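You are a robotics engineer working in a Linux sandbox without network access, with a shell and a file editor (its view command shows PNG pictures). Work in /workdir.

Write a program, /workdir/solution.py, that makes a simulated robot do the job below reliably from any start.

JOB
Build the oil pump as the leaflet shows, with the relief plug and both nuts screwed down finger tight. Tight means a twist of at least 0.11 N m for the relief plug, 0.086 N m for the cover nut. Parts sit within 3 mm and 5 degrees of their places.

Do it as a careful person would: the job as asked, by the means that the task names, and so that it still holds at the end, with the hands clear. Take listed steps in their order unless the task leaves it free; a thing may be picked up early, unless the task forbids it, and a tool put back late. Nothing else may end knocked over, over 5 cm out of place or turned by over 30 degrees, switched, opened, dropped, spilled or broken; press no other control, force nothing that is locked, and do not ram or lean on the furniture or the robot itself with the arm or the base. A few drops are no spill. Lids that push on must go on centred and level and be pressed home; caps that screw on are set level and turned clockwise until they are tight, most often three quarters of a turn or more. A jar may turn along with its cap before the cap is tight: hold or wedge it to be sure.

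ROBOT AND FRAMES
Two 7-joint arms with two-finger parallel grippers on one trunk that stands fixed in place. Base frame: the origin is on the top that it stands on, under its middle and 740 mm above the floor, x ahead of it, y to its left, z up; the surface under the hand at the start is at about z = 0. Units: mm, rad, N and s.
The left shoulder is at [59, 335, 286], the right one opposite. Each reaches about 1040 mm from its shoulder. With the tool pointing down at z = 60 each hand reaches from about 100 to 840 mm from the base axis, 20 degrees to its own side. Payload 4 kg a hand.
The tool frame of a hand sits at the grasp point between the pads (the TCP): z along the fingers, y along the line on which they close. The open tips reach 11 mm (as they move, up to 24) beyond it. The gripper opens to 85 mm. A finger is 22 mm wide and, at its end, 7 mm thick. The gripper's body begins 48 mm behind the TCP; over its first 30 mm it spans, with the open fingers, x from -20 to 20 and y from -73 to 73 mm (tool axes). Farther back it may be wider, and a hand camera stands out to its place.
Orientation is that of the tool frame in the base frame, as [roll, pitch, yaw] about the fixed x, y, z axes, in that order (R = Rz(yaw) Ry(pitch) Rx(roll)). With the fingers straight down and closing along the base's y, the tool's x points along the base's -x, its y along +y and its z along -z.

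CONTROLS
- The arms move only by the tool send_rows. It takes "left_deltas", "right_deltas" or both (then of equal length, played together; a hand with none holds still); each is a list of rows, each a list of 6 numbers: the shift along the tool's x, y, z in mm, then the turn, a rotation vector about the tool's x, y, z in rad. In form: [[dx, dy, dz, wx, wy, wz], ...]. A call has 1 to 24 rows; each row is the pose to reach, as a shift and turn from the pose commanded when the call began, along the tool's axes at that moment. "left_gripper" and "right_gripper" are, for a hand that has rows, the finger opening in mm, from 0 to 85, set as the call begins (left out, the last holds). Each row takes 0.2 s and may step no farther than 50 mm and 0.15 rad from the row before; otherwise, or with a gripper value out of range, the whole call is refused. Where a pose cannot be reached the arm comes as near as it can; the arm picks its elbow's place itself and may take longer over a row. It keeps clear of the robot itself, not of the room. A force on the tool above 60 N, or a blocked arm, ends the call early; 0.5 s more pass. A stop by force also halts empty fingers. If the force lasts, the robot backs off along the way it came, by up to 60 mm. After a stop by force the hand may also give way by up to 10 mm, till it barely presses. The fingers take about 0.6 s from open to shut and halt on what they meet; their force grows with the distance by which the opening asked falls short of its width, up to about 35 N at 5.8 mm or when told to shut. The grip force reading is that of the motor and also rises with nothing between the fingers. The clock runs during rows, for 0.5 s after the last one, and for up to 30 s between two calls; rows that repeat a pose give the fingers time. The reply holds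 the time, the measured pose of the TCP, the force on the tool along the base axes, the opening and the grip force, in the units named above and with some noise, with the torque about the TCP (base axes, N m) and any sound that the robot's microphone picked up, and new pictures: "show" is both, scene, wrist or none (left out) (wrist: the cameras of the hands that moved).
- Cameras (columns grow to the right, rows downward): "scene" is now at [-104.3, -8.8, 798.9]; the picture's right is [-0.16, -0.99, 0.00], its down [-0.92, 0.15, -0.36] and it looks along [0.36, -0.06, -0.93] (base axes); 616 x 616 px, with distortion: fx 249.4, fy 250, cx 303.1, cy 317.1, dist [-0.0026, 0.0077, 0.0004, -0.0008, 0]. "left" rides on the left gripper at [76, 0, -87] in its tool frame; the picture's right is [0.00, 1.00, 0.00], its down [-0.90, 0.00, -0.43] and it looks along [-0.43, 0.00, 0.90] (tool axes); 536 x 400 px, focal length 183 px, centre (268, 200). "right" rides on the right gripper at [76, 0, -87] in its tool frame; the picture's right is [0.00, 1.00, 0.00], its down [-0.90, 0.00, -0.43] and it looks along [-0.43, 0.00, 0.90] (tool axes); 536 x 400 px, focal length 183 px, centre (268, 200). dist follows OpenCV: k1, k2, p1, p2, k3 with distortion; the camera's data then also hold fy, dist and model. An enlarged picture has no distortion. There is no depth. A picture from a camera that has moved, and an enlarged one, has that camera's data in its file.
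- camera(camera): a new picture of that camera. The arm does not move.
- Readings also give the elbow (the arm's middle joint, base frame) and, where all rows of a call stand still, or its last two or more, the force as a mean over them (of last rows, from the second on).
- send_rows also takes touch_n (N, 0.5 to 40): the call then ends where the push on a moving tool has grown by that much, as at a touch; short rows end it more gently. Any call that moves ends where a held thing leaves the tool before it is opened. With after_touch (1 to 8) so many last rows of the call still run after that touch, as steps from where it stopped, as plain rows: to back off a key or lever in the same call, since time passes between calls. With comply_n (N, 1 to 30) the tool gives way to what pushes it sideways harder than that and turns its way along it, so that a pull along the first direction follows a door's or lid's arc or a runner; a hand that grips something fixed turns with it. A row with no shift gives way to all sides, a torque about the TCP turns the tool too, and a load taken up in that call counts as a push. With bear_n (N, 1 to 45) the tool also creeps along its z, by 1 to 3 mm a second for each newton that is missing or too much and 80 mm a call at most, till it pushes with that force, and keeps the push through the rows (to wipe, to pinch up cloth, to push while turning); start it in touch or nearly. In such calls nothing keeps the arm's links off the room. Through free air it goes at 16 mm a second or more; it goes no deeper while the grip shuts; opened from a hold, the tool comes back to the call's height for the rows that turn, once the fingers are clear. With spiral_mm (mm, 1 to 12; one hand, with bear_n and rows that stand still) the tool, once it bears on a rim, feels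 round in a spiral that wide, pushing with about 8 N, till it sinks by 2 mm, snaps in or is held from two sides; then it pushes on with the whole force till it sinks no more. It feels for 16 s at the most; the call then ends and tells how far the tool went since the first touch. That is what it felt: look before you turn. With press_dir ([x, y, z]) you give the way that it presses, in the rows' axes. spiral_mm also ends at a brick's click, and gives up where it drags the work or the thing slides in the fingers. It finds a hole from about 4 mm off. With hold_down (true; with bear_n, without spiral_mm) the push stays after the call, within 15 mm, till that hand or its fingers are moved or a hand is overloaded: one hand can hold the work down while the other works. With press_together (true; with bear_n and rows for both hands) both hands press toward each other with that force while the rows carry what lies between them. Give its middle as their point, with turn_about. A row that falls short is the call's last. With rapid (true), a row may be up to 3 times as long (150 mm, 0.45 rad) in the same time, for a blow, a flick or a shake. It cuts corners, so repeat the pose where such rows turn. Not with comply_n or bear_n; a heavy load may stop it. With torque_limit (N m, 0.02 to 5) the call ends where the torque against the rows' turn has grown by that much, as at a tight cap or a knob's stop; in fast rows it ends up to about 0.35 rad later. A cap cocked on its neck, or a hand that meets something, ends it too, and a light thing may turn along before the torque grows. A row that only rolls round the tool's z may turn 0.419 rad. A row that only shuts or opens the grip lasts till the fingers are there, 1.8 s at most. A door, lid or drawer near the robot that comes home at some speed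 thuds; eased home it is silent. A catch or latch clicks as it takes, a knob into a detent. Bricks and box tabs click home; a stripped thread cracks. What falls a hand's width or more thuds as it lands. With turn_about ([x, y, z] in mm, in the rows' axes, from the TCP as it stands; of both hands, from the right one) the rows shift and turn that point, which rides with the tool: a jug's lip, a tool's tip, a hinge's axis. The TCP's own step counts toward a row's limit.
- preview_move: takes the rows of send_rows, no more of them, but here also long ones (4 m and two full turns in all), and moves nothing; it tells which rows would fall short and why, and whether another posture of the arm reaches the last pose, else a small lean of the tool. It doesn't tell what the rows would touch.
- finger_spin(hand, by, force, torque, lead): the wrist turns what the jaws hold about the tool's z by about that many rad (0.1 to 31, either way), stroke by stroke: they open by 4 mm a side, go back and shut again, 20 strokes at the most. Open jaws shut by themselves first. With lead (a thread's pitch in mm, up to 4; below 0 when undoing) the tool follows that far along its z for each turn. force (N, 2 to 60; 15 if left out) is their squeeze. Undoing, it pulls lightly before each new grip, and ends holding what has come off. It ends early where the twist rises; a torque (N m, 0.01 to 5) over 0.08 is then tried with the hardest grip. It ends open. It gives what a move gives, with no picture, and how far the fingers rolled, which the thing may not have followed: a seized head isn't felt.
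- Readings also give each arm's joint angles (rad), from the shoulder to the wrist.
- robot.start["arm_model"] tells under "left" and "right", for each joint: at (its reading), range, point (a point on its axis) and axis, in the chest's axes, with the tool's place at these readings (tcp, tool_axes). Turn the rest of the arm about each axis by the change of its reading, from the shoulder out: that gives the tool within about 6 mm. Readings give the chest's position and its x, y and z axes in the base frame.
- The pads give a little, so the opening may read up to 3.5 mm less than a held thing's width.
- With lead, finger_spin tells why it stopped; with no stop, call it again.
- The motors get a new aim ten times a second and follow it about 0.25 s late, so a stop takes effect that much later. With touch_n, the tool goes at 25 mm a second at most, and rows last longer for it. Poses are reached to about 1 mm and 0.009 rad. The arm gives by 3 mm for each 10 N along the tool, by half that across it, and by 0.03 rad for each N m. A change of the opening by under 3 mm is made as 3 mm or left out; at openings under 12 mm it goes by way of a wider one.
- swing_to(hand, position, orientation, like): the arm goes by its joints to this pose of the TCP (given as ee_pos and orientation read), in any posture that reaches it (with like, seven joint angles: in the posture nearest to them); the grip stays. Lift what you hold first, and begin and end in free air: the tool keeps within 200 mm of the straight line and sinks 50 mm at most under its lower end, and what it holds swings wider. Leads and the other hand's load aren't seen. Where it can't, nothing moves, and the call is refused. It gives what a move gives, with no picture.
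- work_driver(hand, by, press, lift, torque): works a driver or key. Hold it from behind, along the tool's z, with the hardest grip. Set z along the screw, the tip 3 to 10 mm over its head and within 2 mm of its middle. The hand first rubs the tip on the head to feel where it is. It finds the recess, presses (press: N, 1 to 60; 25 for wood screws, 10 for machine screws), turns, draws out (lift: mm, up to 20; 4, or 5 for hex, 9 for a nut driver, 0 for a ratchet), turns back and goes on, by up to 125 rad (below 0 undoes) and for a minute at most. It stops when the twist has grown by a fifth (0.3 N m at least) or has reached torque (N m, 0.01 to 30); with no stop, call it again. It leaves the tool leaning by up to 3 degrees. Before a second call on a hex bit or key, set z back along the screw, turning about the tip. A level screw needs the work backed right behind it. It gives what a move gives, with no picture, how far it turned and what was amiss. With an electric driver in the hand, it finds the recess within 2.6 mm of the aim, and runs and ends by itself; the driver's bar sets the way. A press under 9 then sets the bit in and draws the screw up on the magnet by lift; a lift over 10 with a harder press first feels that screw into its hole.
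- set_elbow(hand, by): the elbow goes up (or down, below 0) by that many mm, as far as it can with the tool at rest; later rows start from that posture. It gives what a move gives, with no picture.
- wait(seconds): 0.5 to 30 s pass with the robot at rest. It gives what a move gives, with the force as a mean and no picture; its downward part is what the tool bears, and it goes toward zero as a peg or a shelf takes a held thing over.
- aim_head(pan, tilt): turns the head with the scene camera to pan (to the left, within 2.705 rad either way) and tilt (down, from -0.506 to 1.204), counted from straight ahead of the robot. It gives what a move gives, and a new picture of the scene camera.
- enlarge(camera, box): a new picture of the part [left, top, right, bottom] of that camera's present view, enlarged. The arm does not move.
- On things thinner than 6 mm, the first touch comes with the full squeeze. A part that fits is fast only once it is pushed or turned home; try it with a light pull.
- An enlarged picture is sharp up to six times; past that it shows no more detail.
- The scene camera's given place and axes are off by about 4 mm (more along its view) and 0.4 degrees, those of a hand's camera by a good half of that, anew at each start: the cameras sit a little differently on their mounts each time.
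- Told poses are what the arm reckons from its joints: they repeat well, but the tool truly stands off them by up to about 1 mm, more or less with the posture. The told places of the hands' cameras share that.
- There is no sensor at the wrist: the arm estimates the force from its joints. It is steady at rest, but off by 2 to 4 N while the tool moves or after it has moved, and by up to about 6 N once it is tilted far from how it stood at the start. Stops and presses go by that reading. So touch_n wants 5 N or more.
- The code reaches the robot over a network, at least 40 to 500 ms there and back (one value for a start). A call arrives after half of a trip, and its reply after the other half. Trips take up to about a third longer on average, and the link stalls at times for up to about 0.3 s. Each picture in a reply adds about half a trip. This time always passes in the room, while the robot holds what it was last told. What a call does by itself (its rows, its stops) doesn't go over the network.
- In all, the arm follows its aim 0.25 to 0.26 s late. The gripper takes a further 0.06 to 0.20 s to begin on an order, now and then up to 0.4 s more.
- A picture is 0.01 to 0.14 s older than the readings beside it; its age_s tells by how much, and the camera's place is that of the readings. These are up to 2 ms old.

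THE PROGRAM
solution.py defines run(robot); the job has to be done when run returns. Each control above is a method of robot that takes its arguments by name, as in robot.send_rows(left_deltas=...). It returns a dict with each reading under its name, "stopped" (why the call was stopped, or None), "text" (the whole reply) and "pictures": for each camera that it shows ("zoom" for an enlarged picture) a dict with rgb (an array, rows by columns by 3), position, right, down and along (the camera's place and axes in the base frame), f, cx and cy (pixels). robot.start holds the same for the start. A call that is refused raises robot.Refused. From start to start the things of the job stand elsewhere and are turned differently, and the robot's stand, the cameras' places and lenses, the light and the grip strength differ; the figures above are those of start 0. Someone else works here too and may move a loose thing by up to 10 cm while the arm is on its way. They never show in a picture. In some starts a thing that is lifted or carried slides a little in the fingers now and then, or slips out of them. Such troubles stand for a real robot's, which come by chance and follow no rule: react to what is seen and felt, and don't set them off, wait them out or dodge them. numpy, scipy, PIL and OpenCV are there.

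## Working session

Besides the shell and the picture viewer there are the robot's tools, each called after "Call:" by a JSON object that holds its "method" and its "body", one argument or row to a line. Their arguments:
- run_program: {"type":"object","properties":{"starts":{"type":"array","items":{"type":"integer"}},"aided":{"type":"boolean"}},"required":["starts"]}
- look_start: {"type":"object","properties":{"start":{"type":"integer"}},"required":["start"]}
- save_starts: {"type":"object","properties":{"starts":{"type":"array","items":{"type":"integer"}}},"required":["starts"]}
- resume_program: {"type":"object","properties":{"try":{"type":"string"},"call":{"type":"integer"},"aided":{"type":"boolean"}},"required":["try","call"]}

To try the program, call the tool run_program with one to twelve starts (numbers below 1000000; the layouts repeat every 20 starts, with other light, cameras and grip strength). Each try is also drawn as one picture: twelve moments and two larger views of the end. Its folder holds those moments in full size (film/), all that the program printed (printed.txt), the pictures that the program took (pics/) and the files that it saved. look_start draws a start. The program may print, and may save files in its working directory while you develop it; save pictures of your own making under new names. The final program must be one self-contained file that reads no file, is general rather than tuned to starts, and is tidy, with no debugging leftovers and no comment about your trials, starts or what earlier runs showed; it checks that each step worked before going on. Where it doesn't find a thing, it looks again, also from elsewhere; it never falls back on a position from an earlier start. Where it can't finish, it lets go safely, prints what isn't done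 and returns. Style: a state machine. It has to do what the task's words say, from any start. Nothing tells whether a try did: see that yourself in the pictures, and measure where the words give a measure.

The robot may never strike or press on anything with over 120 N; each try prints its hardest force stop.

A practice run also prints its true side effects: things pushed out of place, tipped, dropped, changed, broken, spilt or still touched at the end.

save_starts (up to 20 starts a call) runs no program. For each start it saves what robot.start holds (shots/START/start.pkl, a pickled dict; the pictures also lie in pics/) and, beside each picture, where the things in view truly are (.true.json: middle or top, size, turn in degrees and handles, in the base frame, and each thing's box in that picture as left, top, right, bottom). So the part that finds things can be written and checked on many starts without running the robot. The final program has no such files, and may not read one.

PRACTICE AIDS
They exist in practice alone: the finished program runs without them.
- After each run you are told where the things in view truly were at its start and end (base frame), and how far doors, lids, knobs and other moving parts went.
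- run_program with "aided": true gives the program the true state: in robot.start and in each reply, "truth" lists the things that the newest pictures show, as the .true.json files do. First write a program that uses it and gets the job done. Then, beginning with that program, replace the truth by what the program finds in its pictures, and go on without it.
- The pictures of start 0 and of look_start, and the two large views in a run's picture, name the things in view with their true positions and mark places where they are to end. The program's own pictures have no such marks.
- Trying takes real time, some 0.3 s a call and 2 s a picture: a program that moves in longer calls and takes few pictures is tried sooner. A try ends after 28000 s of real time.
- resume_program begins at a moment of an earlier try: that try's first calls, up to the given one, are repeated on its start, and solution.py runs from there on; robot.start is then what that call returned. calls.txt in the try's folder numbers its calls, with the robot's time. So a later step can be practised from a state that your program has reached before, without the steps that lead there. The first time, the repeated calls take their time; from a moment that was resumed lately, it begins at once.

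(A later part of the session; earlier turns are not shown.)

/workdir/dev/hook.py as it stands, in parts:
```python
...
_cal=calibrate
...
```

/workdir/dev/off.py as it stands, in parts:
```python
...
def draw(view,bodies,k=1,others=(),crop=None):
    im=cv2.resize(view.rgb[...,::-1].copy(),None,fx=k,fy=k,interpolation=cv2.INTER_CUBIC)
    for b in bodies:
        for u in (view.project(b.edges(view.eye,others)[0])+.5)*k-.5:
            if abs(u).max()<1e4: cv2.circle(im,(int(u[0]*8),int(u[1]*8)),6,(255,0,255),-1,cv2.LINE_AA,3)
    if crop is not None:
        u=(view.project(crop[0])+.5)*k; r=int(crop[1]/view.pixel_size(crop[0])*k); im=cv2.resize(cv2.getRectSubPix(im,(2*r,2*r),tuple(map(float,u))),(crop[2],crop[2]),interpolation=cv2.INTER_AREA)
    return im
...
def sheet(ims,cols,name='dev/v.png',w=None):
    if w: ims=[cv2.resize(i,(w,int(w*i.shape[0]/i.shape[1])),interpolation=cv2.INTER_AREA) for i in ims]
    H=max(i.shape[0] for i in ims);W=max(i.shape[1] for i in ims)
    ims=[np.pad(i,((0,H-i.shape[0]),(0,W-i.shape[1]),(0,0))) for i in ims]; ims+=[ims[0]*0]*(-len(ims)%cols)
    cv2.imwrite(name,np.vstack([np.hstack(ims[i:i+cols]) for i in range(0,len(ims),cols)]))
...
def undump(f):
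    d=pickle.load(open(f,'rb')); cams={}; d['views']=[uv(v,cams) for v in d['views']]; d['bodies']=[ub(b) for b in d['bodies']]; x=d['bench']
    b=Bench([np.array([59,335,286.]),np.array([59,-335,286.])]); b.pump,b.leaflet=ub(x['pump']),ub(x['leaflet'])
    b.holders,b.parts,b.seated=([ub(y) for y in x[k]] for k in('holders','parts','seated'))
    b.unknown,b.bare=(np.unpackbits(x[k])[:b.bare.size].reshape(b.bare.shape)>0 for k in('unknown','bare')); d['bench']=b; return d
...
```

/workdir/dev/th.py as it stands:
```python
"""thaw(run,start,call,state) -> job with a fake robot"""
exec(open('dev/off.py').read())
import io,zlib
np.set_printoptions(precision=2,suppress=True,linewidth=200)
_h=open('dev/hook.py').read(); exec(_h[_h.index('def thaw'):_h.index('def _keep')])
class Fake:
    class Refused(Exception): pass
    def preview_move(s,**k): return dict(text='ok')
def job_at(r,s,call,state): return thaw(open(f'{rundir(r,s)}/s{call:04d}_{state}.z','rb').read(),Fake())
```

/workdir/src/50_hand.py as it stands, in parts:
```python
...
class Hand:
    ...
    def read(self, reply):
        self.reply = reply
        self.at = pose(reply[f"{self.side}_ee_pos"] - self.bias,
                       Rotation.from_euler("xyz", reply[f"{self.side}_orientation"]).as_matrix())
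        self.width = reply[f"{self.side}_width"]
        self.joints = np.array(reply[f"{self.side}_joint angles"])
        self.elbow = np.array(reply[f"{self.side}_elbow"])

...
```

Call:
{"method": "run_program", "body": {
  "starts": [129,138,139,137,120,121,124,126,127,128]
}}

```text
start 129: the program ran to its end; ended at 1538 s after 485 calls; force stops 0; side effects: none; picture: runs/040_start129/film.png
truly, at the start (base frame, mm): drive gear middle [334.0, 230.0, 43.0], turned 134.0 degrees; idler gear middle [380.0, 400.0, 13.0], turned -82.0 degrees; relief plunger middle [76.0, 44.0, 10.0], turned -158.0 degrees; relief spring middle [315.0, 120.0, 16.0], turned 11.0 degrees; pump cover middle [351.0, 531.0, 14.0], turned 111.0 degrees; relief plug middle [266.0, 176.0, 23.0], turned 68.0 degrees; cover nut middle [100.0, 199.0, 8.0], turned 114.0 degrees; cover nut middle [284.0, -79.0, 6.0], turned -172.0 degrees; oil filter middle [580.0, 630.0, 55.0], turned -90.0 degrees; leaflet middle [496.0, 120.0, 133.0], turned -93.0 degrees; engine oil bottle middle [570.0, 750.0, 112.0], turned -82.0 degrees; relief valve holder middle [195.0, 15.0, 11.0], turned -90.0 degrees; pump gear holder middle [195.0, 445.0, 13.0], turned -90.0 degrees
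truly, at the end (base frame, mm): drive gear middle [200.0, 247.0, 61.0], turned 33.0 degrees; idler gear middle [200.0, 213.0, 45.0], turned -121.0 degrees; relief spring middle [266.0, 231.0, 54.0], turned 44.0 degrees; pump cover middle [200.0, 230.0, 71.0], turned -90.0 degrees; relief plug middle [266.0, 230.0, 82.0], turned -163.0 degrees; cover nut middle [176.0, 282.0, 71.0], turned 80.0 degrees; cover nut middle [224.0, 178.0, 71.0], turned -159.0 degrees; pump gear holder middle [195.0, 445.0, 13.0], turned -90.0 degrees
Trouble: the relief plunger is not where it was
Trouble: the cover nut is not home
The pump is built.
clock 1538 views 101 real 1546

start 138: the program ran to its end; ended at 838 s after 429 calls; force stops 0; side effects: none; picture: runs/040_start138/film.png
truly, at the start (base frame, mm): drive gear middle [348.0, 402.0, 19.0], turned -92.0 degrees; idler gear middle [253.0, 477.0, 23.0], turned -123.0 degrees; relief plunger middle [355.0, 305.0, 10.0], turned 72.0 degrees; relief spring middle [199.0, -113.0, 6.0], turned -10.0 degrees; pump cover middle [421.0, 462.0, 14.0], turned -102.0 degrees; relief plug middle [327.0, 237.0, 23.0], turned -1.0 degrees; cover nut middle [378.0, 206.0, 6.0], turned 29.0 degrees; cover nut middle [253.0, -156.0, 6.0], turned -34.0 degrees; oil filter middle [630.0, 580.0, 55.0], turned -90.0 degrees; engine oil bottle middle [620.0, 700.0, 112.0], turned -82.0 degrees; leaflet middle [552.0, 143.0, 133.0], turned -84.0 degrees; pump gear holder middle [217.0, 423.0, 13.0], turned -83.0 degrees; relief valve holder middle [164.0, -3.0, 11.0], turned -100.0 degrees
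truly, at the end (base frame, mm): drive gear middle [348.0, 402.0, 19.0], turned -92.0 degrees; idler gear middle [253.0, 477.0, 23.0], turned -123.0 degrees; relief plunger middle [355.0, 305.0, 10.0], turned 72.0 degrees; relief spring middle [199.0, -113.0, 6.0], turned -10.0 degrees; pump cover middle [421.0, 462.0, 14.0], turned -102.0 degrees; relief plug middle [327.0, 237.0, 23.0], turned -1.0 degrees; cover nut middle [378.0, 206.0, 6.0], turned 29.0 degrees; cover nut middle [253.0, -156.0, 6.0], turned -34.0 degrees; pump gear holder middle [217.0, 423.0, 13.0], turned -83.0 degrees
Trouble: the left camera does not make out the pump
Trouble: the left camera does not make out the pump
Trouble: the left camera does not make out the pump
Trouble: the left camera does not make out the pump
Trouble: the left camera does not make out the pump
Trouble: the left camera does not make out the pump
Trouble: the left camera does not make out the pump
Trouble: the left camera does not make out the pump
Trouble: the left camera does not make out the pump
Trouble: the left camera does not make out the pump
Trouble: the left camera does not make out the pump
Trouble: the left camera does not make out the pump
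Trouble: the left camera does not make out the pump
Trouble: the left camera does not make out the pump
Trouble: the left camera does not make out the pump
Trouble: the left camera does not make out the pump
Trouble: the left camera does not make out the pump
Not done: drive gear, idler gear, relief plunger, relief spring, relief plug, pump cover, cover nut, cover nut.
clock 838 views 204 real 802

start 139: the program ran to its end; ended at 1238 s after 385 calls; force stops 0; side effects: none; picture: runs/040_start139/film.png
truly, at the start (base frame, mm): drive gear middle [299.0, 281.0, 43.0], turned -134.0 degrees; idler gear middle [115.0, 188.0, 23.0], turned -39.0 degrees; relief plunger middle [403.0, -323.0, 10.0], turned -171.0 degrees; relief spring middle [463.0, 9.0, 16.0], turned -10.0 degrees; pump cover middle [460.0, 183.0, 14.0], turned 103.0 degrees; relief plug middle [342.0, -20.0, 23.0], turned -177.0 degrees; cover nut middle [426.0, -209.0, 6.0], turned 23.0 degrees; cover nut middle [191.0, -98.0, 6.0], turned 25.0 degrees; leaflet middle [609.0, -224.0, 133.0], turned -93.0 degrees; relief valve holder middle [295.0, -285.0, 11.0], turned -90.0 degrees; oil filter middle [680.0, 330.0, 55.0], turned -90.0 degrees; pump gear holder middle [159.0, 132.0, 13.0], turned -78.0 degrees
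truly, at the end (base frame, mm): drive gear middle [300.0, -53.0, 61.0], turned -158.0 degrees; relief plunger middle [366.0, -70.0, 28.0], turned -107.0 degrees; relief spring middle [366.0, -70.0, 54.0], turned -28.0 degrees; pump cover middle [300.0, -70.0, 71.0], turned -89.0 degrees; relief plug middle [366.0, -70.0, 82.0], turned -164.0 degrees; cover nut middle [324.0, -122.0, 71.0], turned 19.0 degrees; cover nut middle [276.0, -18.0, 71.0], turned 33.0 degrees
Trouble: the cover nut is not where it was
The pump is built.
clock 1238 views 85 real 1275

start 137: the program ran to its end; ended at 1298 s after 415 calls; force stops 0; side effects: none; picture: runs/040_start137/film.png
truly, at the start (base frame, mm): drive gear middle [169.0, 140.0, 43.0], turned -29.0 degrees; idler gear middle [288.0, 480.0, 13.0], turned 42.0 degrees; relief plunger middle [448.0, 70.0, 10.0], turned 119.0 degrees; relief spring middle [439.0, -94.0, 16.0], turned -53.0 degrees; pump cover middle [489.0, 374.0, 14.0], turned 42.0 degrees; relief plug middle [460.0, 147.0, 11.0], turned 45.0 degrees; cover nut middle [226.0, -199.0, 6.0], turned 54.0 degrees; cover nut middle [359.0, 199.0, 18.0], turned 157.0 degrees; oil filter middle [680.0, 530.0, 55.0], turned -90.0 degrees; engine oil bottle middle [670.0, 650.0, 112.0], turned -82.0 degrees; leaflet middle [604.0, -15.0, 133.0], turned -92.0 degrees; relief valve holder middle [295.0, -85.0, 11.0], turned -90.0 degrees; pump gear holder middle [295.0, 345.0, 13.0], turned -90.0 degrees
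truly, at the end (base frame, mm): drive gear middle [300.0, 147.0, 61.0], turned -36.0 degrees; idler gear middle [300.0, 113.0, 45.0], turned -54.0 degrees; relief plunger middle [366.0, 130.0, 29.0], turned 87.0 degrees; pump cover middle [299.0, 130.0, 71.0], turned -90.0 degrees; relief plug middle [366.0, 130.0, 82.0], turned 33.0 degrees; cover nut middle [276.0, 182.0, 71.0], turned 126.0 degrees
Trouble: the idler gear is not where it was
Trouble: the relief plunger is not home
Trouble: the relief spring is not home
The pump is built.
clock 1298 views 93 real 1345

start 120: the program ran to its end; ended at 1081 s after 325 calls; force stops 0; side effects: none; picture: runs/040_start120/film.png
truly, at the start (base frame, mm): drive gear middle [188.0, 187.0, 43.0], turned -170.0 degrees; idler gear middle [290.0, 37.0, 13.0], turned 164.0 degrees; relief plunger middle [183.0, -181.0, 10.0], turned -166.0 degrees; relief spring middle [440.0, -20.0, 16.0], turned 156.0 degrees; pump cover middle [540.0, 78.0, 14.0], turned 136.0 degrees; relief plug middle [375.0, -215.0, 11.0], turned -99.0 degrees; cover nut middle [165.0, 30.0, 6.0], turned -73.0 degrees; cover nut middle [376.0, -382.0, 6.0], turned -76.0 degrees; leaflet middle [581.0, -254.0, 133.0], turned -89.0 degrees; oil filter middle [680.0, 330.0, 55.0], turned -90.0 degrees; engine oil bottle middle [670.0, 450.0, 112.0], turned -82.0 degrees; pump gear holder middle [272.0, 141.0, 13.0], turned -77.0 degrees; relief valve holder middle [295.0, -285.0, 11.0], turned -90.0 degrees
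truly, at the end (base frame, mm): drive gear middle [300.0, -53.0, 61.0], turned 165.0 degrees; idler gear middle [300.0, -87.0, 45.0], turned 141.0 degrees; relief spring middle [366.0, -70.0, 54.0], turned -174.0 degrees; pump cover middle [300.0, -70.0, 71.0], turned -90.0 degrees; relief plug middle [366.0, -70.0, 82.0], turned -89.0 degrees; cover nut middle [276.0, -18.0, 71.0], turned -24.0 degrees
The pump is built.
clock 1081 views 75 real 1113

start 121: the program ran to its end; ended at 1091 s after 352 calls; force stops 0; side effects: none; picture: runs/040_start121/film.png
truly, at the start (base frame, mm): drive gear middle [188.0, 139.0, 43.0], turned -167.0 degrees; idler gear middle [257.0, 270.0, 13.0], turned 82.0 degrees; relief plunger middle [193.0, -364.0, 10.0], turned 67.0 degrees; relief spring middle [230.0, -210.0, 16.0], turned 49.0 degrees; pump cover middle [427.0, 234.0, 14.0], turned -90.0 degrees; relief plug middle [413.0, -75.0, 11.0], turned 134.0 degrees; cover nut middle [321.0, -270.0, 16.0], turned -61.0 degrees; cover nut middle [389.0, -209.0, 6.0], turned 160.0 degrees; leaflet middle [610.0, -227.0, 133.0], turned -93.0 degrees; pump gear holder middle [295.0, 145.0, 13.0], turned -90.0 degrees; relief valve holder middle [326.0, -330.0, 11.0], turned -95.0 degrees; brake cleaner can middle [680.0, -600.0, 108.0], turned -70.0 degrees
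truly, at the end (base frame, mm): drive gear middle [300.0, -53.0, 61.0], turned 164.0 degrees; idler gear middle [300.0, -87.0, 45.0], turned 68.0 degrees; relief plunger middle [366.0, -70.0, 28.0], turned -140.0 degrees; relief spring middle [365.0, -70.0, 54.0], turned 55.0 degrees; pump cover middle [300.0, -69.0, 71.0], turned -90.0 degrees; relief plug middle [366.0, -70.0, 82.0], turned -135.0 degrees; cover nut middle [276.0, -18.0, 71.0], turned -25.0 degrees; cover nut middle [324.0, -122.0, 71.0], turned 168.0 degrees
The pump is built.
clock 1091 views 82 real 1145

start 124: the program ran to its end; ended at 1172 s after 380 calls; force stops 0; side effects: none; picture: runs/040_start124/film.png
truly, at the start (base frame, mm): drive gear middle [448.0, -99.0, 43.0], turned 0.0 degrees; idler gear middle [275.0, 331.0, 19.0], turned 156.0 degrees; relief plunger middle [184.0, 101.0, 10.0], turned 138.0 degrees; relief spring middle [345.0, -283.0, 16.0], turned -109.0 degrees; pump cover middle [523.0, 270.0, 14.0], turned -96.0 degrees; relief plug middle [396.0, -89.0, 11.0], turned -35.0 degrees; cover nut middle [289.0, -216.0, 16.0], turned -145.0 degrees; cover nut middle [321.0, 100.0, 18.0], turned -167.0 degrees; leaflet middle [599.0, -117.0, 133.0], turned -90.0 degrees; pump gear holder middle [304.0, 252.0, 13.0], turned -120.0 degrees; relief valve holder middle [241.0, -192.0, 11.0], turned -90.0 degrees; oil filter middle [680.0, 430.0, 55.0], turned -90.0 degrees; engine oil bottle middle [670.0, 550.0, 112.0], turned -82.0 degrees
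truly, at the end (base frame, mm): drive gear middle [300.0, 47.0, 61.0], turned 30.0 degrees; idler gear middle [300.0, 13.0, 45.0], turned 133.0 degrees; pump cover middle [299.0, 30.0, 71.0], turned -90.0 degrees; relief plug middle [366.0, 30.0, 82.0], turned 0.0 degrees; cover nut middle [276.0, 82.0, 71.0], turned 169.0 degrees
The pump is built.
clock 1172 views 89 real 1212

start 126: the program ran to its end; ended at 1244 s after 382 calls; force stops 0; side effects: none; picture: runs/040_start126/film.png
truly, at the start (base frame, mm): drive gear middle [330.0, 391.0, 43.0], turned -72.0 degrees; idler gear middle [395.0, 358.0, 13.0], turned 90.0 degrees; relief plunger middle [124.0, 72.0, 10.0], turned -37.0 degrees; relief spring middle [107.0, 186.0, 16.0], turned -52.0 degrees; pump cover middle [387.0, 231.0, 14.0], turned -61.0 degrees; relief plug middle [273.0, -147.0, 11.0], turned 70.0 degrees; cover nut middle [157.0, -210.0, 6.0], turned -74.0 degrees; leaflet middle [430.0, -88.0, 133.0], turned -83.0 degrees; engine oil bottle middle [570.0, 650.0, 112.0], turned -82.0 degrees; oil filter middle [580.0, 530.0, 55.0], turned -90.0 degrees; relief valve holder middle [167.0, -68.0, 11.0], turned -83.0 degrees
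truly, at the end (base frame, mm): drive gear middle [200.0, 147.0, 61.0], turned -136.0 degrees; idler gear middle [200.0, 113.0, 45.0], turned 46.0 degrees; pump cover middle [200.0, 131.0, 71.0], turned -90.0 degrees; relief plug middle [266.0, 130.0, 82.0], turned 91.0 degrees; cover nut middle [224.0, 78.0, 71.0], turned -70.0 degrees; cover nut middle [176.0, 182.0, 71.0], turned -116.0 degrees
The pump is built.
clock 1243 views 89 real 1290

start 127: the program ran to its end; ended at 1228 s after 408 calls; force stops 0; side effects: none; picture: runs/040_start127/film.png
truly, at the start (base frame, mm): drive gear middle [217.0, 110.0, 43.0], turned 5.0 degrees; idler gear middle [362.0, 189.0, 25.0], turned -113.0 degrees; relief plunger middle [449.0, 215.0, 10.0], turned -114.0 degrees; relief spring middle [150.0, 231.0, 16.0], turned 38.0 degrees; pump cover middle [541.0, 350.0, 14.0], turned -178.0 degrees; relief plug middle [217.0, 46.0, 11.0], turned 148.0 degrees; cover nut middle [232.0, -195.0, 6.0], turned 147.0 degrees; cover nut middle [398.0, -4.0, 6.0], turned -141.0 degrees; leaflet middle [587.0, -80.0, 133.0], turned -82.0 degrees; relief valve holder middle [295.0, -85.0, 11.0], turned -90.0 degrees; pump gear holder middle [295.0, 345.0, 13.0], turned -90.0 degrees; oil filter middle [680.0, 530.0, 55.0], turned -90.0 degrees
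truly, at the end (base frame, mm): drive gear middle [300.0, 147.0, 61.0], turned 0.0 degrees; idler gear middle [300.0, 113.0, 45.0], turned -90.0 degrees; relief plunger middle [366.0, 130.0, 29.0], turned -149.0 degrees; pump cover middle [300.0, 130.0, 71.0], turned -91.0 degrees; relief plug middle [366.0, 130.0, 82.0], turned 139.0 degrees; cover nut middle [276.0, 182.0, 71.0], turned 169.0 degrees; cover nut middle [324.0, 78.0, 71.0], turned -130.0 degrees
Trouble: the relief plunger is not home
Trouble: the relief spring is not home
Trouble: the fingers did not close on the cover nut
The pump is built.
clock 1228 views 83 real 1265

start 128: the program ran to its end; ended at 1181 s after 446 calls; force stops 0; side effects: none; picture: runs/040_start128/film.png
truly, at the start (base frame, mm): drive gear middle [172.0, 167.0, 43.0], turned 22.0 degrees; idler gear middle [241.0, 344.0, 23.0], turned 3.0 degrees; relief plunger middle [431.0, 46.0, 10.0], turned -13.0 degrees; relief spring middle [247.0, 145.0, 16.0], turned 69.0 degrees; pump cover middle [558.0, 194.0, 14.0], turned -154.0 degrees; relief plug middle [297.0, -290.0, 11.0], turned 95.0 degrees; cover nut middle [402.0, -276.0, 6.0], turned -126.0 degrees; cover nut middle [385.0, -225.0, 6.0], turned -75.0 degrees; leaflet middle [605.0, -199.0, 133.0], turned -95.0 degrees; oil filter middle [680.0, 430.0, 55.0], turned -90.0 degrees; pump gear holder middle [213.0, 270.0, 13.0], turned -69.0 degrees; engine oil bottle middle [670.0, 550.0, 112.0], turned -82.0 degrees; relief valve holder middle [295.0, -185.0, 11.0], turned -90.0 degrees
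truly, at the end (base frame, mm): drive gear middle [300.0, 47.0, 61.0], turned -4.0 degrees; relief plunger middle [366.0, 30.0, 28.0], turned -18.0 degrees; pump cover middle [300.0, 29.0, 71.0], turned -90.0 degrees; relief plug middle [366.0, 30.0, 82.0], turned -147.0 degrees; cover nut middle [276.0, 82.0, 71.0], turned -87.0 degrees; cover nut middle [324.0, -22.0, 71.0], turned -85.0 degrees
Trouble: the right hand was stopped on its way: stopped in row 4 (right hand): the held thing left the tool; the commanded pose is now the measured one
Trouble: the left hand was stopped on its way: stopped in row 6 (left hand): the held thing left the tool; the commanded pose is now the measured one
The pump is built.
clock 1181 views 112 real 1299
```

```bash
cd /workdir; grep " cal " runs/040_start138/log.txt | sed 's/  */ /g' | head -6; echo; grep -h " cal " runs/0{37,38,40}_*/log.txt | grep -v "^ *[1-9][0-9][0-9]\." | sed 's/\[ */[/g; s/  */ /g' | awk '{print $8}' | sort -n | tr '\n' ' '; cat src/30_view.py src/35_fit.py
cat > /tmp/a.py <<'EOF'
exec(open('dev/th.py').read())
d=undump(sorted(glob.glob('runs/040_start138/v*_cal.pkl'))[0])
sheet([draw(v,d['bodies']) for v in d['views']],2,w=600)
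print([v.rgb.shape for v in d['views']])
EOF
python3 /tmp/a.py
```

```text
 58.0 cal 7 [256.4 183.55 -0. ] -90.19 0.22 [ 0.21 -0.15 -5.66] [-0. 0.01 0.02]
 106.4 cal 19 [256.27 183.67 -0. ] -90.19 0.22 [ 0.35 -0.22 -6.27] [0. 0.01 0.01]
 155.5 cal 31 [256.34 183.78 -0. ] -90.15 0.22 [ 0.33 -0.36 -6.28] [ 0.01 0.01 -0.01]
 204.4 cal 43 [256.24 183.79 -0. ] -90.11 0.22 [ 0.51 -0.49 -6.07] [ 0.01 0.03 -0.01]
 253.3 cal 55 [256.23 183.32 -0. ] -90.18 0.22 [ 0.35 -0.44 -6.28] [0.01 0.01 0.01]
 302.2 cal 67 [256.09 183.44 -0. ] -90.18 0.22 [ 0.3 -0.54 -6.53] [0.01 0.01 0.03]

-134.87 -90.28 -90.19 -90.09 -90.03 -90.03 -90.03 -90.01 -90.00 -89.99 -89.97 -89.97 -89.95 -89.92 -89.92 -89.91 -89.91 -89.90 -89.89 -89.89 -89.87 -89.83 -89.78 -89.74 -45.00 -44.93 0.71 0.72 0.72 0.73 0.73 0.74 0.75 0.75 0.75 0.76 0.76 0.77 0.78 0.78 0.78 0.79 0.79 0.79 0.79 0.79 # ----------------------------------------------------------------------------- pictures

def camera_pose(picture):
    u, _, v = np.linalg.svd(np.c_[picture["right"], picture["down"], picture["along"]])
    return pose(picture["position"], u @ v)


def disc(radius):
    size = 2 * max(int(round(radius)), 0) + 1
    return cv2.getStructuringElement(cv2.MORPH_ELLIPSE, (size, size))


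def grown(mask, radius):
    """A mask grown by so many pixels, or shrunk if that is below 0."""
    change = cv2.dilate if radius > 0 else cv2.erode
    return change(mask.astype(np.uint8), disc(abs(radius))) > 0


def share(mask, region):
    """How much of a region lies in a mask."""
    return np.count_nonzero(mask & region) / max(np.count_nonzero(region), 1)


class Camera:
    """What is known of a camera: the error of its told place, and the bench's colour as it sees it."""

    def __init__(self, robot, name):
        self.robot, self.name = robot, name
        self.lens = robot.start["pictures"][name]
        self.correction = np.eye(4)
        self.bench_tint = np.zeros(2)

    def learn_bench(self, view, points):
        """Takes the commonest tint at some points as the bench's."""
        tints = view.tint[view.index(view.project(points[view.shows(points)]))]
        tints = tints[::len(tints) // 1000 + 1]
        likeness = np.exp(-0.5 * np.sum((tints[:, None] - tints) ** 2, axis=2) / 0.06 ** 2)
        self.bench_tint = np.average(tints, axis=0, weights=likeness[likeness.sum(1).argmax()])

    def enlarge(self, place, point, radius, in_front=()):
        """A view of a ball from the camera's present place, enlarged six times at the most."""
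        local = apply(inverse(place), point)
        size = np.array(self.lens["rgb"].shape[1::-1])
        centre = local[:2] / local[2] * self.lens["f"] + [self.lens["cx"], self.lens["cy"]]
        scale = 2 * radius * self.lens["f"] * np.linalg.norm(local) / local[2] ** 2 / size[1]
        half = size * np.clip(scale, 1 / 6, 0.98) / 2
        centre = np.clip(centre, half, size - half)
        box = [int(v) for v in np.rint(np.r_[centre - half, centre + half])]
        return View(self.robot.enlarge(camera=self.name, box=box)["pictures"]["zoom"], self, in_front)


class View:
    """A picture without distortion. in_front are point sets whose hulls are the robot itself."""

    def __init__(self, picture, camera, in_front=()):
        self.picture, self.camera, self.told = picture, camera, camera_pose(picture)
        self.rgb = np.ascontiguousarray(picture["rgb"])
        self.smooth = cv2.GaussianBlur(self.rgb.astype(np.float32), (0, 0), 0.9)
        self.f, self.centre = picture["f"], np.array([picture["cx"], picture["cy"]]) - 0.5
        self.size = np.array(self.rgb.shape[1::-1])
        self.clear = ~self.cover(in_front)
        self.clear[[0, 1, -2, -1]] = self.clear[:, [0, 1, -2, -1]] = False

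    def of_mask(self, mask):
        """The same view with nothing in it but a mask."""
        view = View(dict(self.picture, rgb=np.dstack([mask * np.uint8(160)] * 3)), self.camera)
        view.clear = self.clear
        return view

    @property
    def pose(self):
        return self.told @ self.camera.correction

    @property
    def eye(self):
        return self.pose[:3, 3]

    def project(self, points):
        place = self.pose
        local = (np.asarray(points, float) - place[:3, 3]) @ place[:3, :3]
        return local[..., :2] / np.maximum(local[..., 2:], 1.0) * self.f + self.centre

    def pixel_size(self, point):
        return max(float((point - self.eye) @ self.pose[:3, 2]), 1.0) / self.f

    def ray(self, pixels):
        local = (np.asarray(pixels, float) - self.centre) / self.f
        return unit(local @ self.pose[:3, :2].T + self.pose[:3, 2])

    def on_level(self, pixels, z):
        ray = self.ray(pixels)
        return self.eye + ray * (z - self.eye[2]) / np.minimum(ray[..., 2:], -1e-3)

    def index(self, pixels):
        """The rows and columns of pixels; those outside come to lie on the border."""
        cells = np.clip(np.rint(pixels), 0, self.size - 1).astype(int)
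        return cells[..., 1], cells[..., 0]

    def shows(self, points):
        return self.clear[self.index(self.project(points))]

    def cover(self, pieces):
        """The mask of the hulls of some point sets."""
        mask = np.zeros(self.rgb.shape[:2], np.uint8)
        for points in pieces:
            points = points[(points - self.eye) @ self.pose[:3, 2] > 10]
            if len(points) > 2:
                hull = cv2.convexHull(np.rint(self.project(points) * 4).astype(np.int32))
                cv2.fillConvexPoly(mask, hull, 1, shift=2)
        return mask > 0

    @cached_property
    def tint(self):
        """The logarithms of red and of blue over green."""
        light = np.log(self.smooth + 8)
        return light[..., [0, 2]] - light[..., 1:2]

    @cached_property
    def colours(self):
        """Masks of the colours that matter, judged against the bench's own."""
        red, blue = np.moveaxis(self.tint - self.camera.bench_tint, 2, 0)
        yellow, cool = -blue - 1.45 * red, (blue - red) / 2
        light = self.smooth.max(2) / np.percentile(self.smooth.max(2)[::4, ::4], 60)
        masks = {"red": (red > 0.33) & (blue > -0.25),
                 "blue": (cool > 0.35) & (light > 0.25),
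                 "brass": ((yellow > 0.19) & (blue < -0.03) | (blue < -0.4)) & (red < 0.4) & (light > 0.3)}
        plain = ~np.any(list(masks.values()), axis=0)
        masks["grey"] = plain & ((cool > 0.115) | (light < 0.33))
        masks["bench"] = plain & ~masks["grey"]
        return {name: mask & self.clear for name, mask in masks.items()}

    @cached_property
    def edge_distances(self):
        """For each of eight directions, every pixel's distance from an edge that runs that way."""
        dx, dy = (cv2.Sobel(self.smooth, cv2.CV_32F, i, 1 - i) for i in (1, 0))
        edges = (cv2.Canny(dx.astype(np.int16), dy.astype(np.int16), 18, 40, L2gradient=True) > 0) & self.clear
        across = 0.5 * np.arctan2(2 * np.sum(dx * dy, axis=2), np.sum(dx * dx - dy * dy, axis=2))
        return np.array([cv2.distanceTransform(
            (~(edges & (abs(wrap(across - k * np.pi / 8, np.pi)) < 0.36))).astype(np.uint8), cv2.DIST_L2, 3)
            for k in range(8)])

    def nearest_edges(self, pixels, normals, reach):
        """The way along each normal to the best edge within reach, in pixels, and that edge's weight."""
        steps = np.arange(-reach - 1, reach + 1.01, 0.5)
        grid = (pixels[:, None] + normals[:, None] * steps[:, None]).astype(np.float32)
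        profile = cv2.remap(self.smooth, grid[..., 0], grid[..., 1], cv2.INTER_LINEAR, borderMode=cv2.BORDER_REPLICATE)
        slope, steps = np.linalg.norm(profile[:, 2:] - profile[:, :-2], axis=2), steps[1:-1]
        peak = (slope[:, 1:-1] >= slope[:, 2:]) & (slope[:, 1:-1] >= slope[:, :-2])
        merit = np.minimum(slope[:, 1:-1], 40) * peak * np.exp(-1.1 * (steps[1:-1] / reach) ** 2)
        best, each = merit.argmax(1) + 1, np.arange(len(pixels))
        before, top, after = (slope[each, best + k] for k in (-1, 0, 1))
        offset = steps[best] + 0.25 * (before - after) / np.minimum(before - 2 * top + after, -1e-3)
        found = merit.max(1) > 0
        return np.where(found, offset, 0.0), found * np.clip((top - 3) / 12, 0, 1)


# ----------------------------------------------------------------------------- fitting shapes to edges

FREE = (6, 6, 6, 0.3, 0.3, 0.3)  # how far a pose may be off: along and about three axes
FLAT = (10, 10, 0.01, 1e-4, 1e-4, 0.2)
FIXED = (0.01, 0.01, 0.01, 1e-4, 1e-4, 1e-4)


def seen_edges(body, view, others):
    points, along = body.edges(view.eye, others)
    shown = view.shows(points)
    return points[shown], along[shown]


def edge_normals(view, points, along):
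    pixels = view.project(points)
    return pixels, unit(view.project(points + 0.1 * along) - pixels) @ [[0, 1], [-1, 0]]


def edge_misses(view, points, along, reach):
    """For each edge point: the direction across the line of sight, how far along it the picture has the edge,
    and the weight of that."""
    pixels, normals = edge_normals(view, points, along)
    across = unit(np.cross(points - view.eye, along))
    gain = np.sum((view.project(points + 0.01 * across) - pixels) * normals, axis=1) / 0.01
    offset, weight = view.nearest_edges(pixels, normals, max(1.5, reach / view.pixel_size(points.mean(0))))
    return across, offset / np.where(abs(gain) > 1e-3, gain, 1.0), weight


def fit(body, views, reaches, doubt=FREE, others=(), frame=None, camera_doubt=None):
    """The body moved so that its edges lie on those in the views, looked for within each reach in turn.

    doubt holds it near its first pose, in the axes of frame. With camera_doubt, the correction of the
    views' camera is adjusted as well.
    """
    frame = pose(body.middle) if frame is None else frame
    edges = [(view, *seen_edges(body, view, others)) for view in views]
    edges = [entry for entry in edges if len(entry[1]) > 8]
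    camera = views[0].camera
    stiffness = 1 / np.r_[doubt, camera_doubt or FIXED] ** 2
    state = np.zeros(12)
    if camera_doubt:
        state[6:] = np.r_[camera.correction[:3, 3], rotvec(camera.correction[:3, :3])]
    motion = np.eye(4)
    for reach in reaches if edges else ():
        rows, misses, weights = [], [], []
        for view, points, along in edges:
            points, along = apply(motion, points), along @ motion[:3, :3].T
            across, miss, weight = edge_misses(view, points, along, reach)
            axes, lens = frame[:3, :3], view.pose[:3, :3] * bool(camera_doubt)
            rows.append(np.c_[across @ axes, np.cross(points - apply(motion, frame[:3, 3]), across) @ axes,
                              -across @ lens, -np.cross(points - view.eye, across) @ lens])
            misses.append(miss)
            weights.append(weight / (len(weight) + 40) * 8 / (0.1 + 0.2 * view.pixel_size(body.middle)) ** 2)
        rows, misses, weights = map(np.concatenate, (rows, misses, weights))
        step = np.zeros(12)
        for _ in range(5):
            weighed = rows.T * weights / (1 + ((misses - rows @ step) / (0.3 * reach)) ** 2)
            step = np.linalg.solve(weighed @ rows + np.diag(stiffness), weighed @ misses - stiffness * state)
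        state += step
        motion = frame @ pose(state[:3], rot(state[3:6])) @ inverse(frame)
        if camera_doubt:
            camera.correction = pose(state[6:9], rot(state[9:]))
    return body.moved(motion)


def confirmed(body, views, others=()):
    """For each visible edge point of a body, how well the views confirm it: from 0 to 1."""
    hits = [np.zeros(10)]
    for view in views:
        points, along = seen_edges(body, view, others)
        if len(points):
            size = view.pixel_size(body.middle)
            _, miss, weight = edge_misses(view, points, along, 2.5 * size + 0.3)
            hits.append(weight * np.exp(-0.5 * (miss / (0.2 + 0.8 * size)) ** 2))
    return np.concatenate(hits)


def support(body, views, others=()):
    return float(confirmed(body, views, others).mean())


def refined(body, views, reaches, doubt=FREE, others=(), frame=None):
    """A fit in two passes, since the edges that show change as the body moves."""
    return fit(fit(body, views, reaches[:2], doubt, others, frame), views, reaches[1:], doubt, others, frame)


def lattice(half, step):
    """Offsets on a grid about the origin."""
    axes = [np.arange(-(h // step), h // step + 1) * step for h in half]
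    return np.stack(np.meshgrid(*axes, indexing="ij"), -1).reshape(-1, 3)


def resting(shape, rotation, point):
    """A shape turned by a rotation, with its middle over a point and its lowest corner level with that."""
    return Body(shape, pose(point - np.r_[(rotation @ shape.middle)[:2], (shape.corners @ rotation[2]).min()], rotation))


def search(shape, rotations, point, offsets, views, slack, others=(), keep=4, colour=None):
    """The likeliest bodies among some rotations and resting places round a point, judged by nearby edges."""
    nearness = []
    for view in views:
        near = np.exp(-0.5 * (view.edge_distances * np.float32(view.pixel_size(point) / slack)) ** 2)
        if colour:
            near *= np.where(grown(view.colours[colour], 3 / view.pixel_size(point)), 1, 0.5).astype(np.float32)
        nearness.append(near)
    found = []
    for rotation in rotations:
        body, total, count = resting(shape, rotation, point), np.zeros(len(offsets)), 10
        for view, near in zip(views, nearness):
            points, along = body.edges(view.eye, others)
            some = slice(None, None, len(points) // 70 + 1)
            points, along = points[some], along[some]
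            normals = edge_normals(view, points, along)[1]
            direction = np.rint(np.arctan2(normals[:, 1], normals[:, 0]) * 8 / np.pi).astype(int) % 8
            total += near[(direction, *view.index(view.project(points + offsets[:, None])))].sum(1)
            count += len(points)
        found.append((total.max() / count, body.at(shifted(body.pose, offsets[total.argmax()]))))
    return [body for _, body in sorted(found, key=lambda entry: -entry[0])[:keep]]


def yaws(count, period=TURN):
    return [rot(UP * period * k / count) for k in range(count)]


[(400, 536, 3), (400, 536, 3), (400, 536, 3), (400, 536, 3)]
```

View /workdir/dev/v.png

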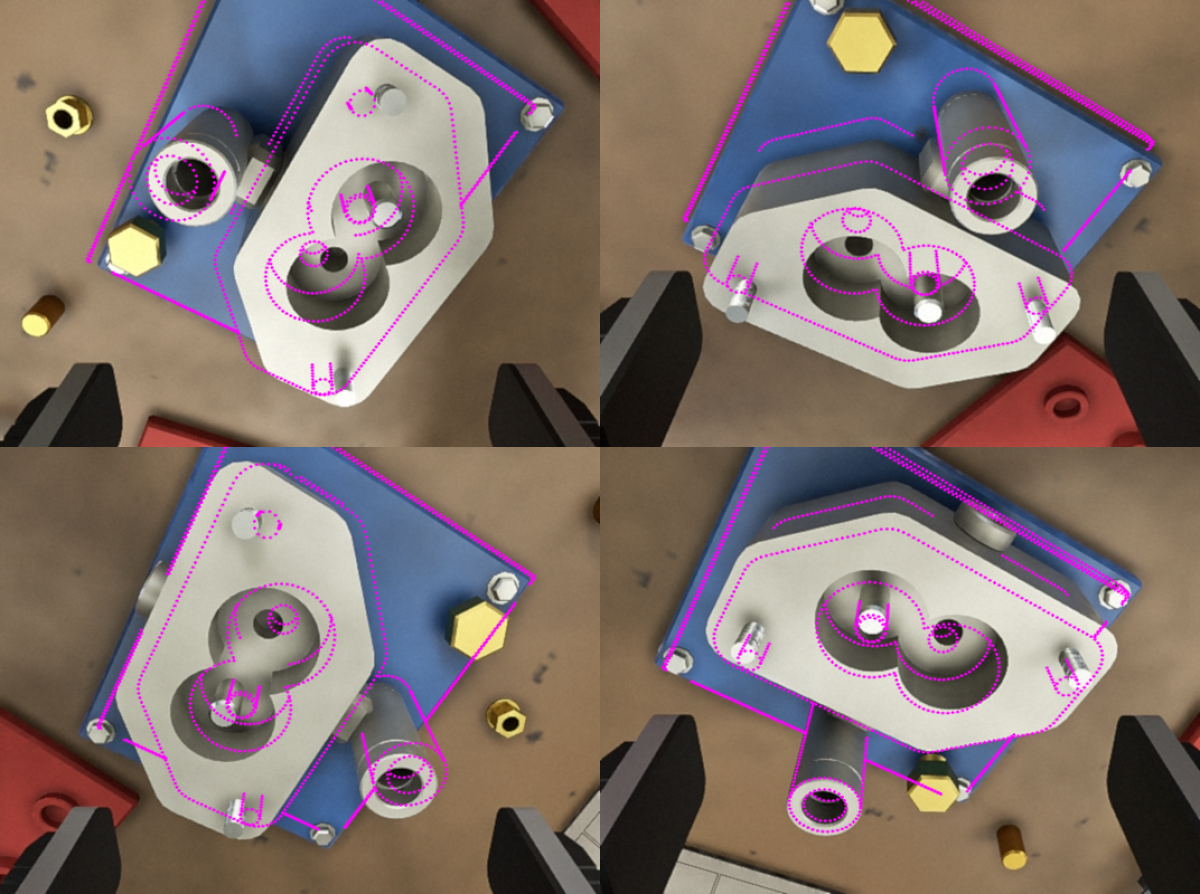

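```bash
cd /workdir && wc -l src/*.py && cat src/65_close.py && cat src/35_fit.py
```

```text
    17 src/00_head.py
    96 src/10_geom.py
   203 src/20_shapes.py
    66 src/25_things.py
   156 src/30_view.py
   124 src/35_fit.py
    68 src/40_find.py
   117 src/42_parts.py
    48 src/45_gripper.py
    89 src/48_bench.py
   305 src/50_hand.py
   333 src/60_plan.py
    40 src/65_close.py
   506 src/70_job.py
  2168 total
# ----------------------------------------------------------------------------- measuring at close range

CAMERA_DOUBT = (2, 2, 3, 0.004, 0.004, 0.004)
HEAD_DOUBT = (4, 4, 6, 0.007, 0.007, 0.007)
NEARLY_FIXED = (1.2, 1.2, 0.01, 1e-4, 1e-4, 0.006)
RESTING = (3, 3, 0.3, 0.01, 0.01, 0.15)
GRIPPED = (0.5, 0.2, 1.0, 0.004, 0.02, 0.02)  # in the tool's axes
SLID = (0.9, 0.3, 5, 0.005, 0.2, 0.1)  # with z along the way that its weight pulls it
SEATED = (0.5, 0.5, 3, 0.01, 0.01, 0.2)


def calibrate(pump, views):
    """The pump as some views of one hand's camera show it. Corrects that camera's place on its mount."""
    pump = fit(pump, views, (10, 6, 4), FLAT)
    for reaches in ((4, 3, 2, 1), (1, 0.6, 0.5)):
        pump = fit(pump, views, reaches, FLAT, camera_doubt=CAMERA_DOUBT)
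    return pump


def find_in_hand(hand, view, others):
    """The load as a view shows it, where it was gripped or else slid along the pads, as (support, body)."""
    held, pads = hand.held, hand.at @ pose(UP * (tip_reach(hand.width) - 8))
    firm = best_fit([held], [view], (1.2, 0.8, 0.6), GRIPPED, others, pads)
    pads = pads @ pose(rotation=rot([0, np.arctan2(-pads[2, 0], -pads[2, 2]), 0]))
    slides = itertools.product(range(-6, 16, 3), (-0.4, -0.2, 0, 0.2, 0.4))
    guesses = [held.at(pads @ pose(UP * way, rot([0, turn, 0])) @ inverse(pads) @ held.pose) for way, turn in slides]
    slid = best_fit(guesses, [view], CLOSE, SLID, others, pads)
    return slid if slid[0] > firm[0] + 0.08 else firm


def find_in_seat(step, home, views, others):
    """A part at or over its seat, as (support, body)."""
    kind = step.kind
    turns = yaws(8, kind.period) if kind.period and kind is not COVER else [np.eye(3)]
    heights = np.arange(0, step.entry - step.home + 3, 1.5)[:, None] * UP
    guesses = search(kind, [home[:3, :3] @ turn for turn in turns], home[:3, 3], heights, views, 1.0, others,
                     keep=3, colour=kind.colour)
    return best_fit([Body(kind, home)] + guesses, views, (1.5, 1.0, 0.8, 0.6), SEATED, others)


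# ----------------------------------------------------------------------------- fitting shapes to edges

FREE = (6, 6, 6, 0.3, 0.3, 0.3)  # how far a pose may be off: along and about three axes
FLAT = (10, 10, 0.01, 1e-4, 1e-4, 0.2)
FIXED = (0.01, 0.01, 0.01, 1e-4, 1e-4, 1e-4)


def seen_edges(body, view, others):
    points, along = body.edges(view.eye, others)
    shown = view.shows(points)
    return points[shown], along[shown]


def edge_normals(view, points, along):
    pixels = view.project(points)
    return pixels, unit(view.project(points + 0.1 * along) - pixels) @ [[0, 1], [-1, 0]]


def edge_misses(view, points, along, reach):
    """For each edge point: the direction across the line of sight, how far along it the picture has the edge,
    and the weight of that."""
    pixels, normals = edge_normals(view, points, along)
    across = unit(np.cross(points - view.eye, along))
    gain = np.sum((view.project(points + 0.01 * across) - pixels) * normals, axis=1) / 0.01
    offset, weight = view.nearest_edges(pixels, normals, max(1.5, reach / view.pixel_size(points.mean(0))))
    return across, offset / np.where(abs(gain) > 1e-3, gain, 1.0), weight


def fit(body, views, reaches, doubt=FREE, others=(), frame=None, camera_doubt=None):
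    """The body moved so that its edges lie on those in the views, looked for within each reach in turn.

    doubt holds it near its first pose, in the axes of frame. With camera_doubt, the correction of the
    views' camera is adjusted as well.
    """
    frame = pose(body.middle) if frame is None else frame
    edges = [(view, *seen_edges(body, view, others)) for view in views]
    edges = [entry for entry in edges if len(entry[1]) > 8]
    camera = views[0].camera
    stiffness = 1 / np.r_[doubt, camera_doubt or FIXED] ** 2
    state = np.zeros(12)
    if camera_doubt:
        state[6:] = np.r_[camera.correction[:3, 3], rotvec(camera.correction[:3, :3])]
    motion = np.eye(4)
    for reach in reaches if edges else ():
        rows, misses, weights = [], [], []
        for view, points, along in edges:
            points, along = apply(motion, points), along @ motion[:3, :3].T
            across, miss, weight = edge_misses(view, points, along, reach)
            axes, lens = frame[:3, :3], view.pose[:3, :3] * bool(camera_doubt)
            rows.append(np.c_[across @ axes, np.cross(points - apply(motion, frame[:3, 3]), across) @ axes,
                              -across @ lens, -np.cross(points - view.eye, across) @ lens])
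            misses.append(miss)
            weights.append(weight / (len(weight) + 40) * 8 / (0.1 + 0.2 * view.pixel_size(body.middle)) ** 2)
        rows, misses, weights = map(np.concatenate, (rows, misses, weights))
        step = np.zeros(12)
        for _ in range(5):
            weighed = rows.T * weights / (1 + ((misses - rows @ step) / (0.3 * reach)) ** 2)
            step = np.linalg.solve(weighed @ rows + np.diag(stiffness), weighed @ misses - stiffness * state)
        state += step
        motion = frame @ pose(state[:3], rot(state[3:6])) @ inverse(frame)
        if camera_doubt:
            camera.correction = pose(state[6:9], rot(state[9:]))
    return body.moved(motion)


def confirmed(body, views, others=()):
    """For each visible edge point of a body, how well the views confirm it: from 0 to 1."""
    hits = [np.zeros(10)]
    for view in views:
        points, along = seen_edges(body, view, others)
        if len(points):
            size = view.pixel_size(body.middle)
            _, miss, weight = edge_misses(view, points, along, 2.5 * size + 0.3)
            hits.append(weight * np.exp(-0.5 * (miss / (0.2 + 0.8 * size)) ** 2))
    return np.concatenate(hits)


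def support(body, views, others=()):
    return float(confirmed(body, views, others).mean())


def refined(body, views, reaches, doubt=FREE, others=(), frame=None):
    """A fit in two passes, since the edges that show change as the body moves."""
    return fit(fit(body, views, reaches[:2], doubt, others, frame), views, reaches[1:], doubt, others, frame)


def lattice(half, step):
    """Offsets on a grid about the origin."""
    axes = [np.arange(-(h // step), h // step + 1) * step for h in half]
    return np.stack(np.meshgrid(*axes, indexing="ij"), -1).reshape(-1, 3)


def resting(shape, rotation, point):
    """A shape turned by a rotation, with its middle over a point and its lowest corner level with that."""
    return Body(shape, pose(point - np.r_[(rotation @ shape.middle)[:2], (shape.corners @ rotation[2]).min()], rotation))


def search(shape, rotations, point, offsets, views, slack, others=(), keep=4, colour=None):
    """The likeliest bodies among some rotations and resting places round a point, judged by nearby edges."""
    nearness = []
    for view in views:
        near = np.exp(-0.5 * (view.edge_distances * np.float32(view.pixel_size(point) / slack)) ** 2)
        if colour:
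            near *= np.where(grown(view.colours[colour], 3 / view.pixel_size(point)), 1, 0.5).astype(np.float32)
        nearness.append(near)
    found = []
    for rotation in rotations:
        body, total, count = resting(shape, rotation, point), np.zeros(len(offsets)), 10
        for view, near in zip(views, nearness):
            points, along = body.edges(view.eye, others)
            some = slice(None, None, len(points) // 70 + 1)
            points, along = points[some], along[some]
            normals = edge_normals(view, points, along)[1]
            direction = np.rint(np.arctan2(normals[:, 1], normals[:, 0]) * 8 / np.pi).astype(int) % 8
            total += near[(direction, *view.index(view.project(points + offsets[:, None])))].sum(1)
            count += len(points)
        found.append((total.max() / count, body.at(shifted(body.pose, offsets[total.argmax()]))))
    return [body for _, body in sorted(found, key=lambda entry: -entry[0])[:keep]]


def yaws(count, period=TURN):
    return [rot(UP * period * k / count) for k in range(count)]
```

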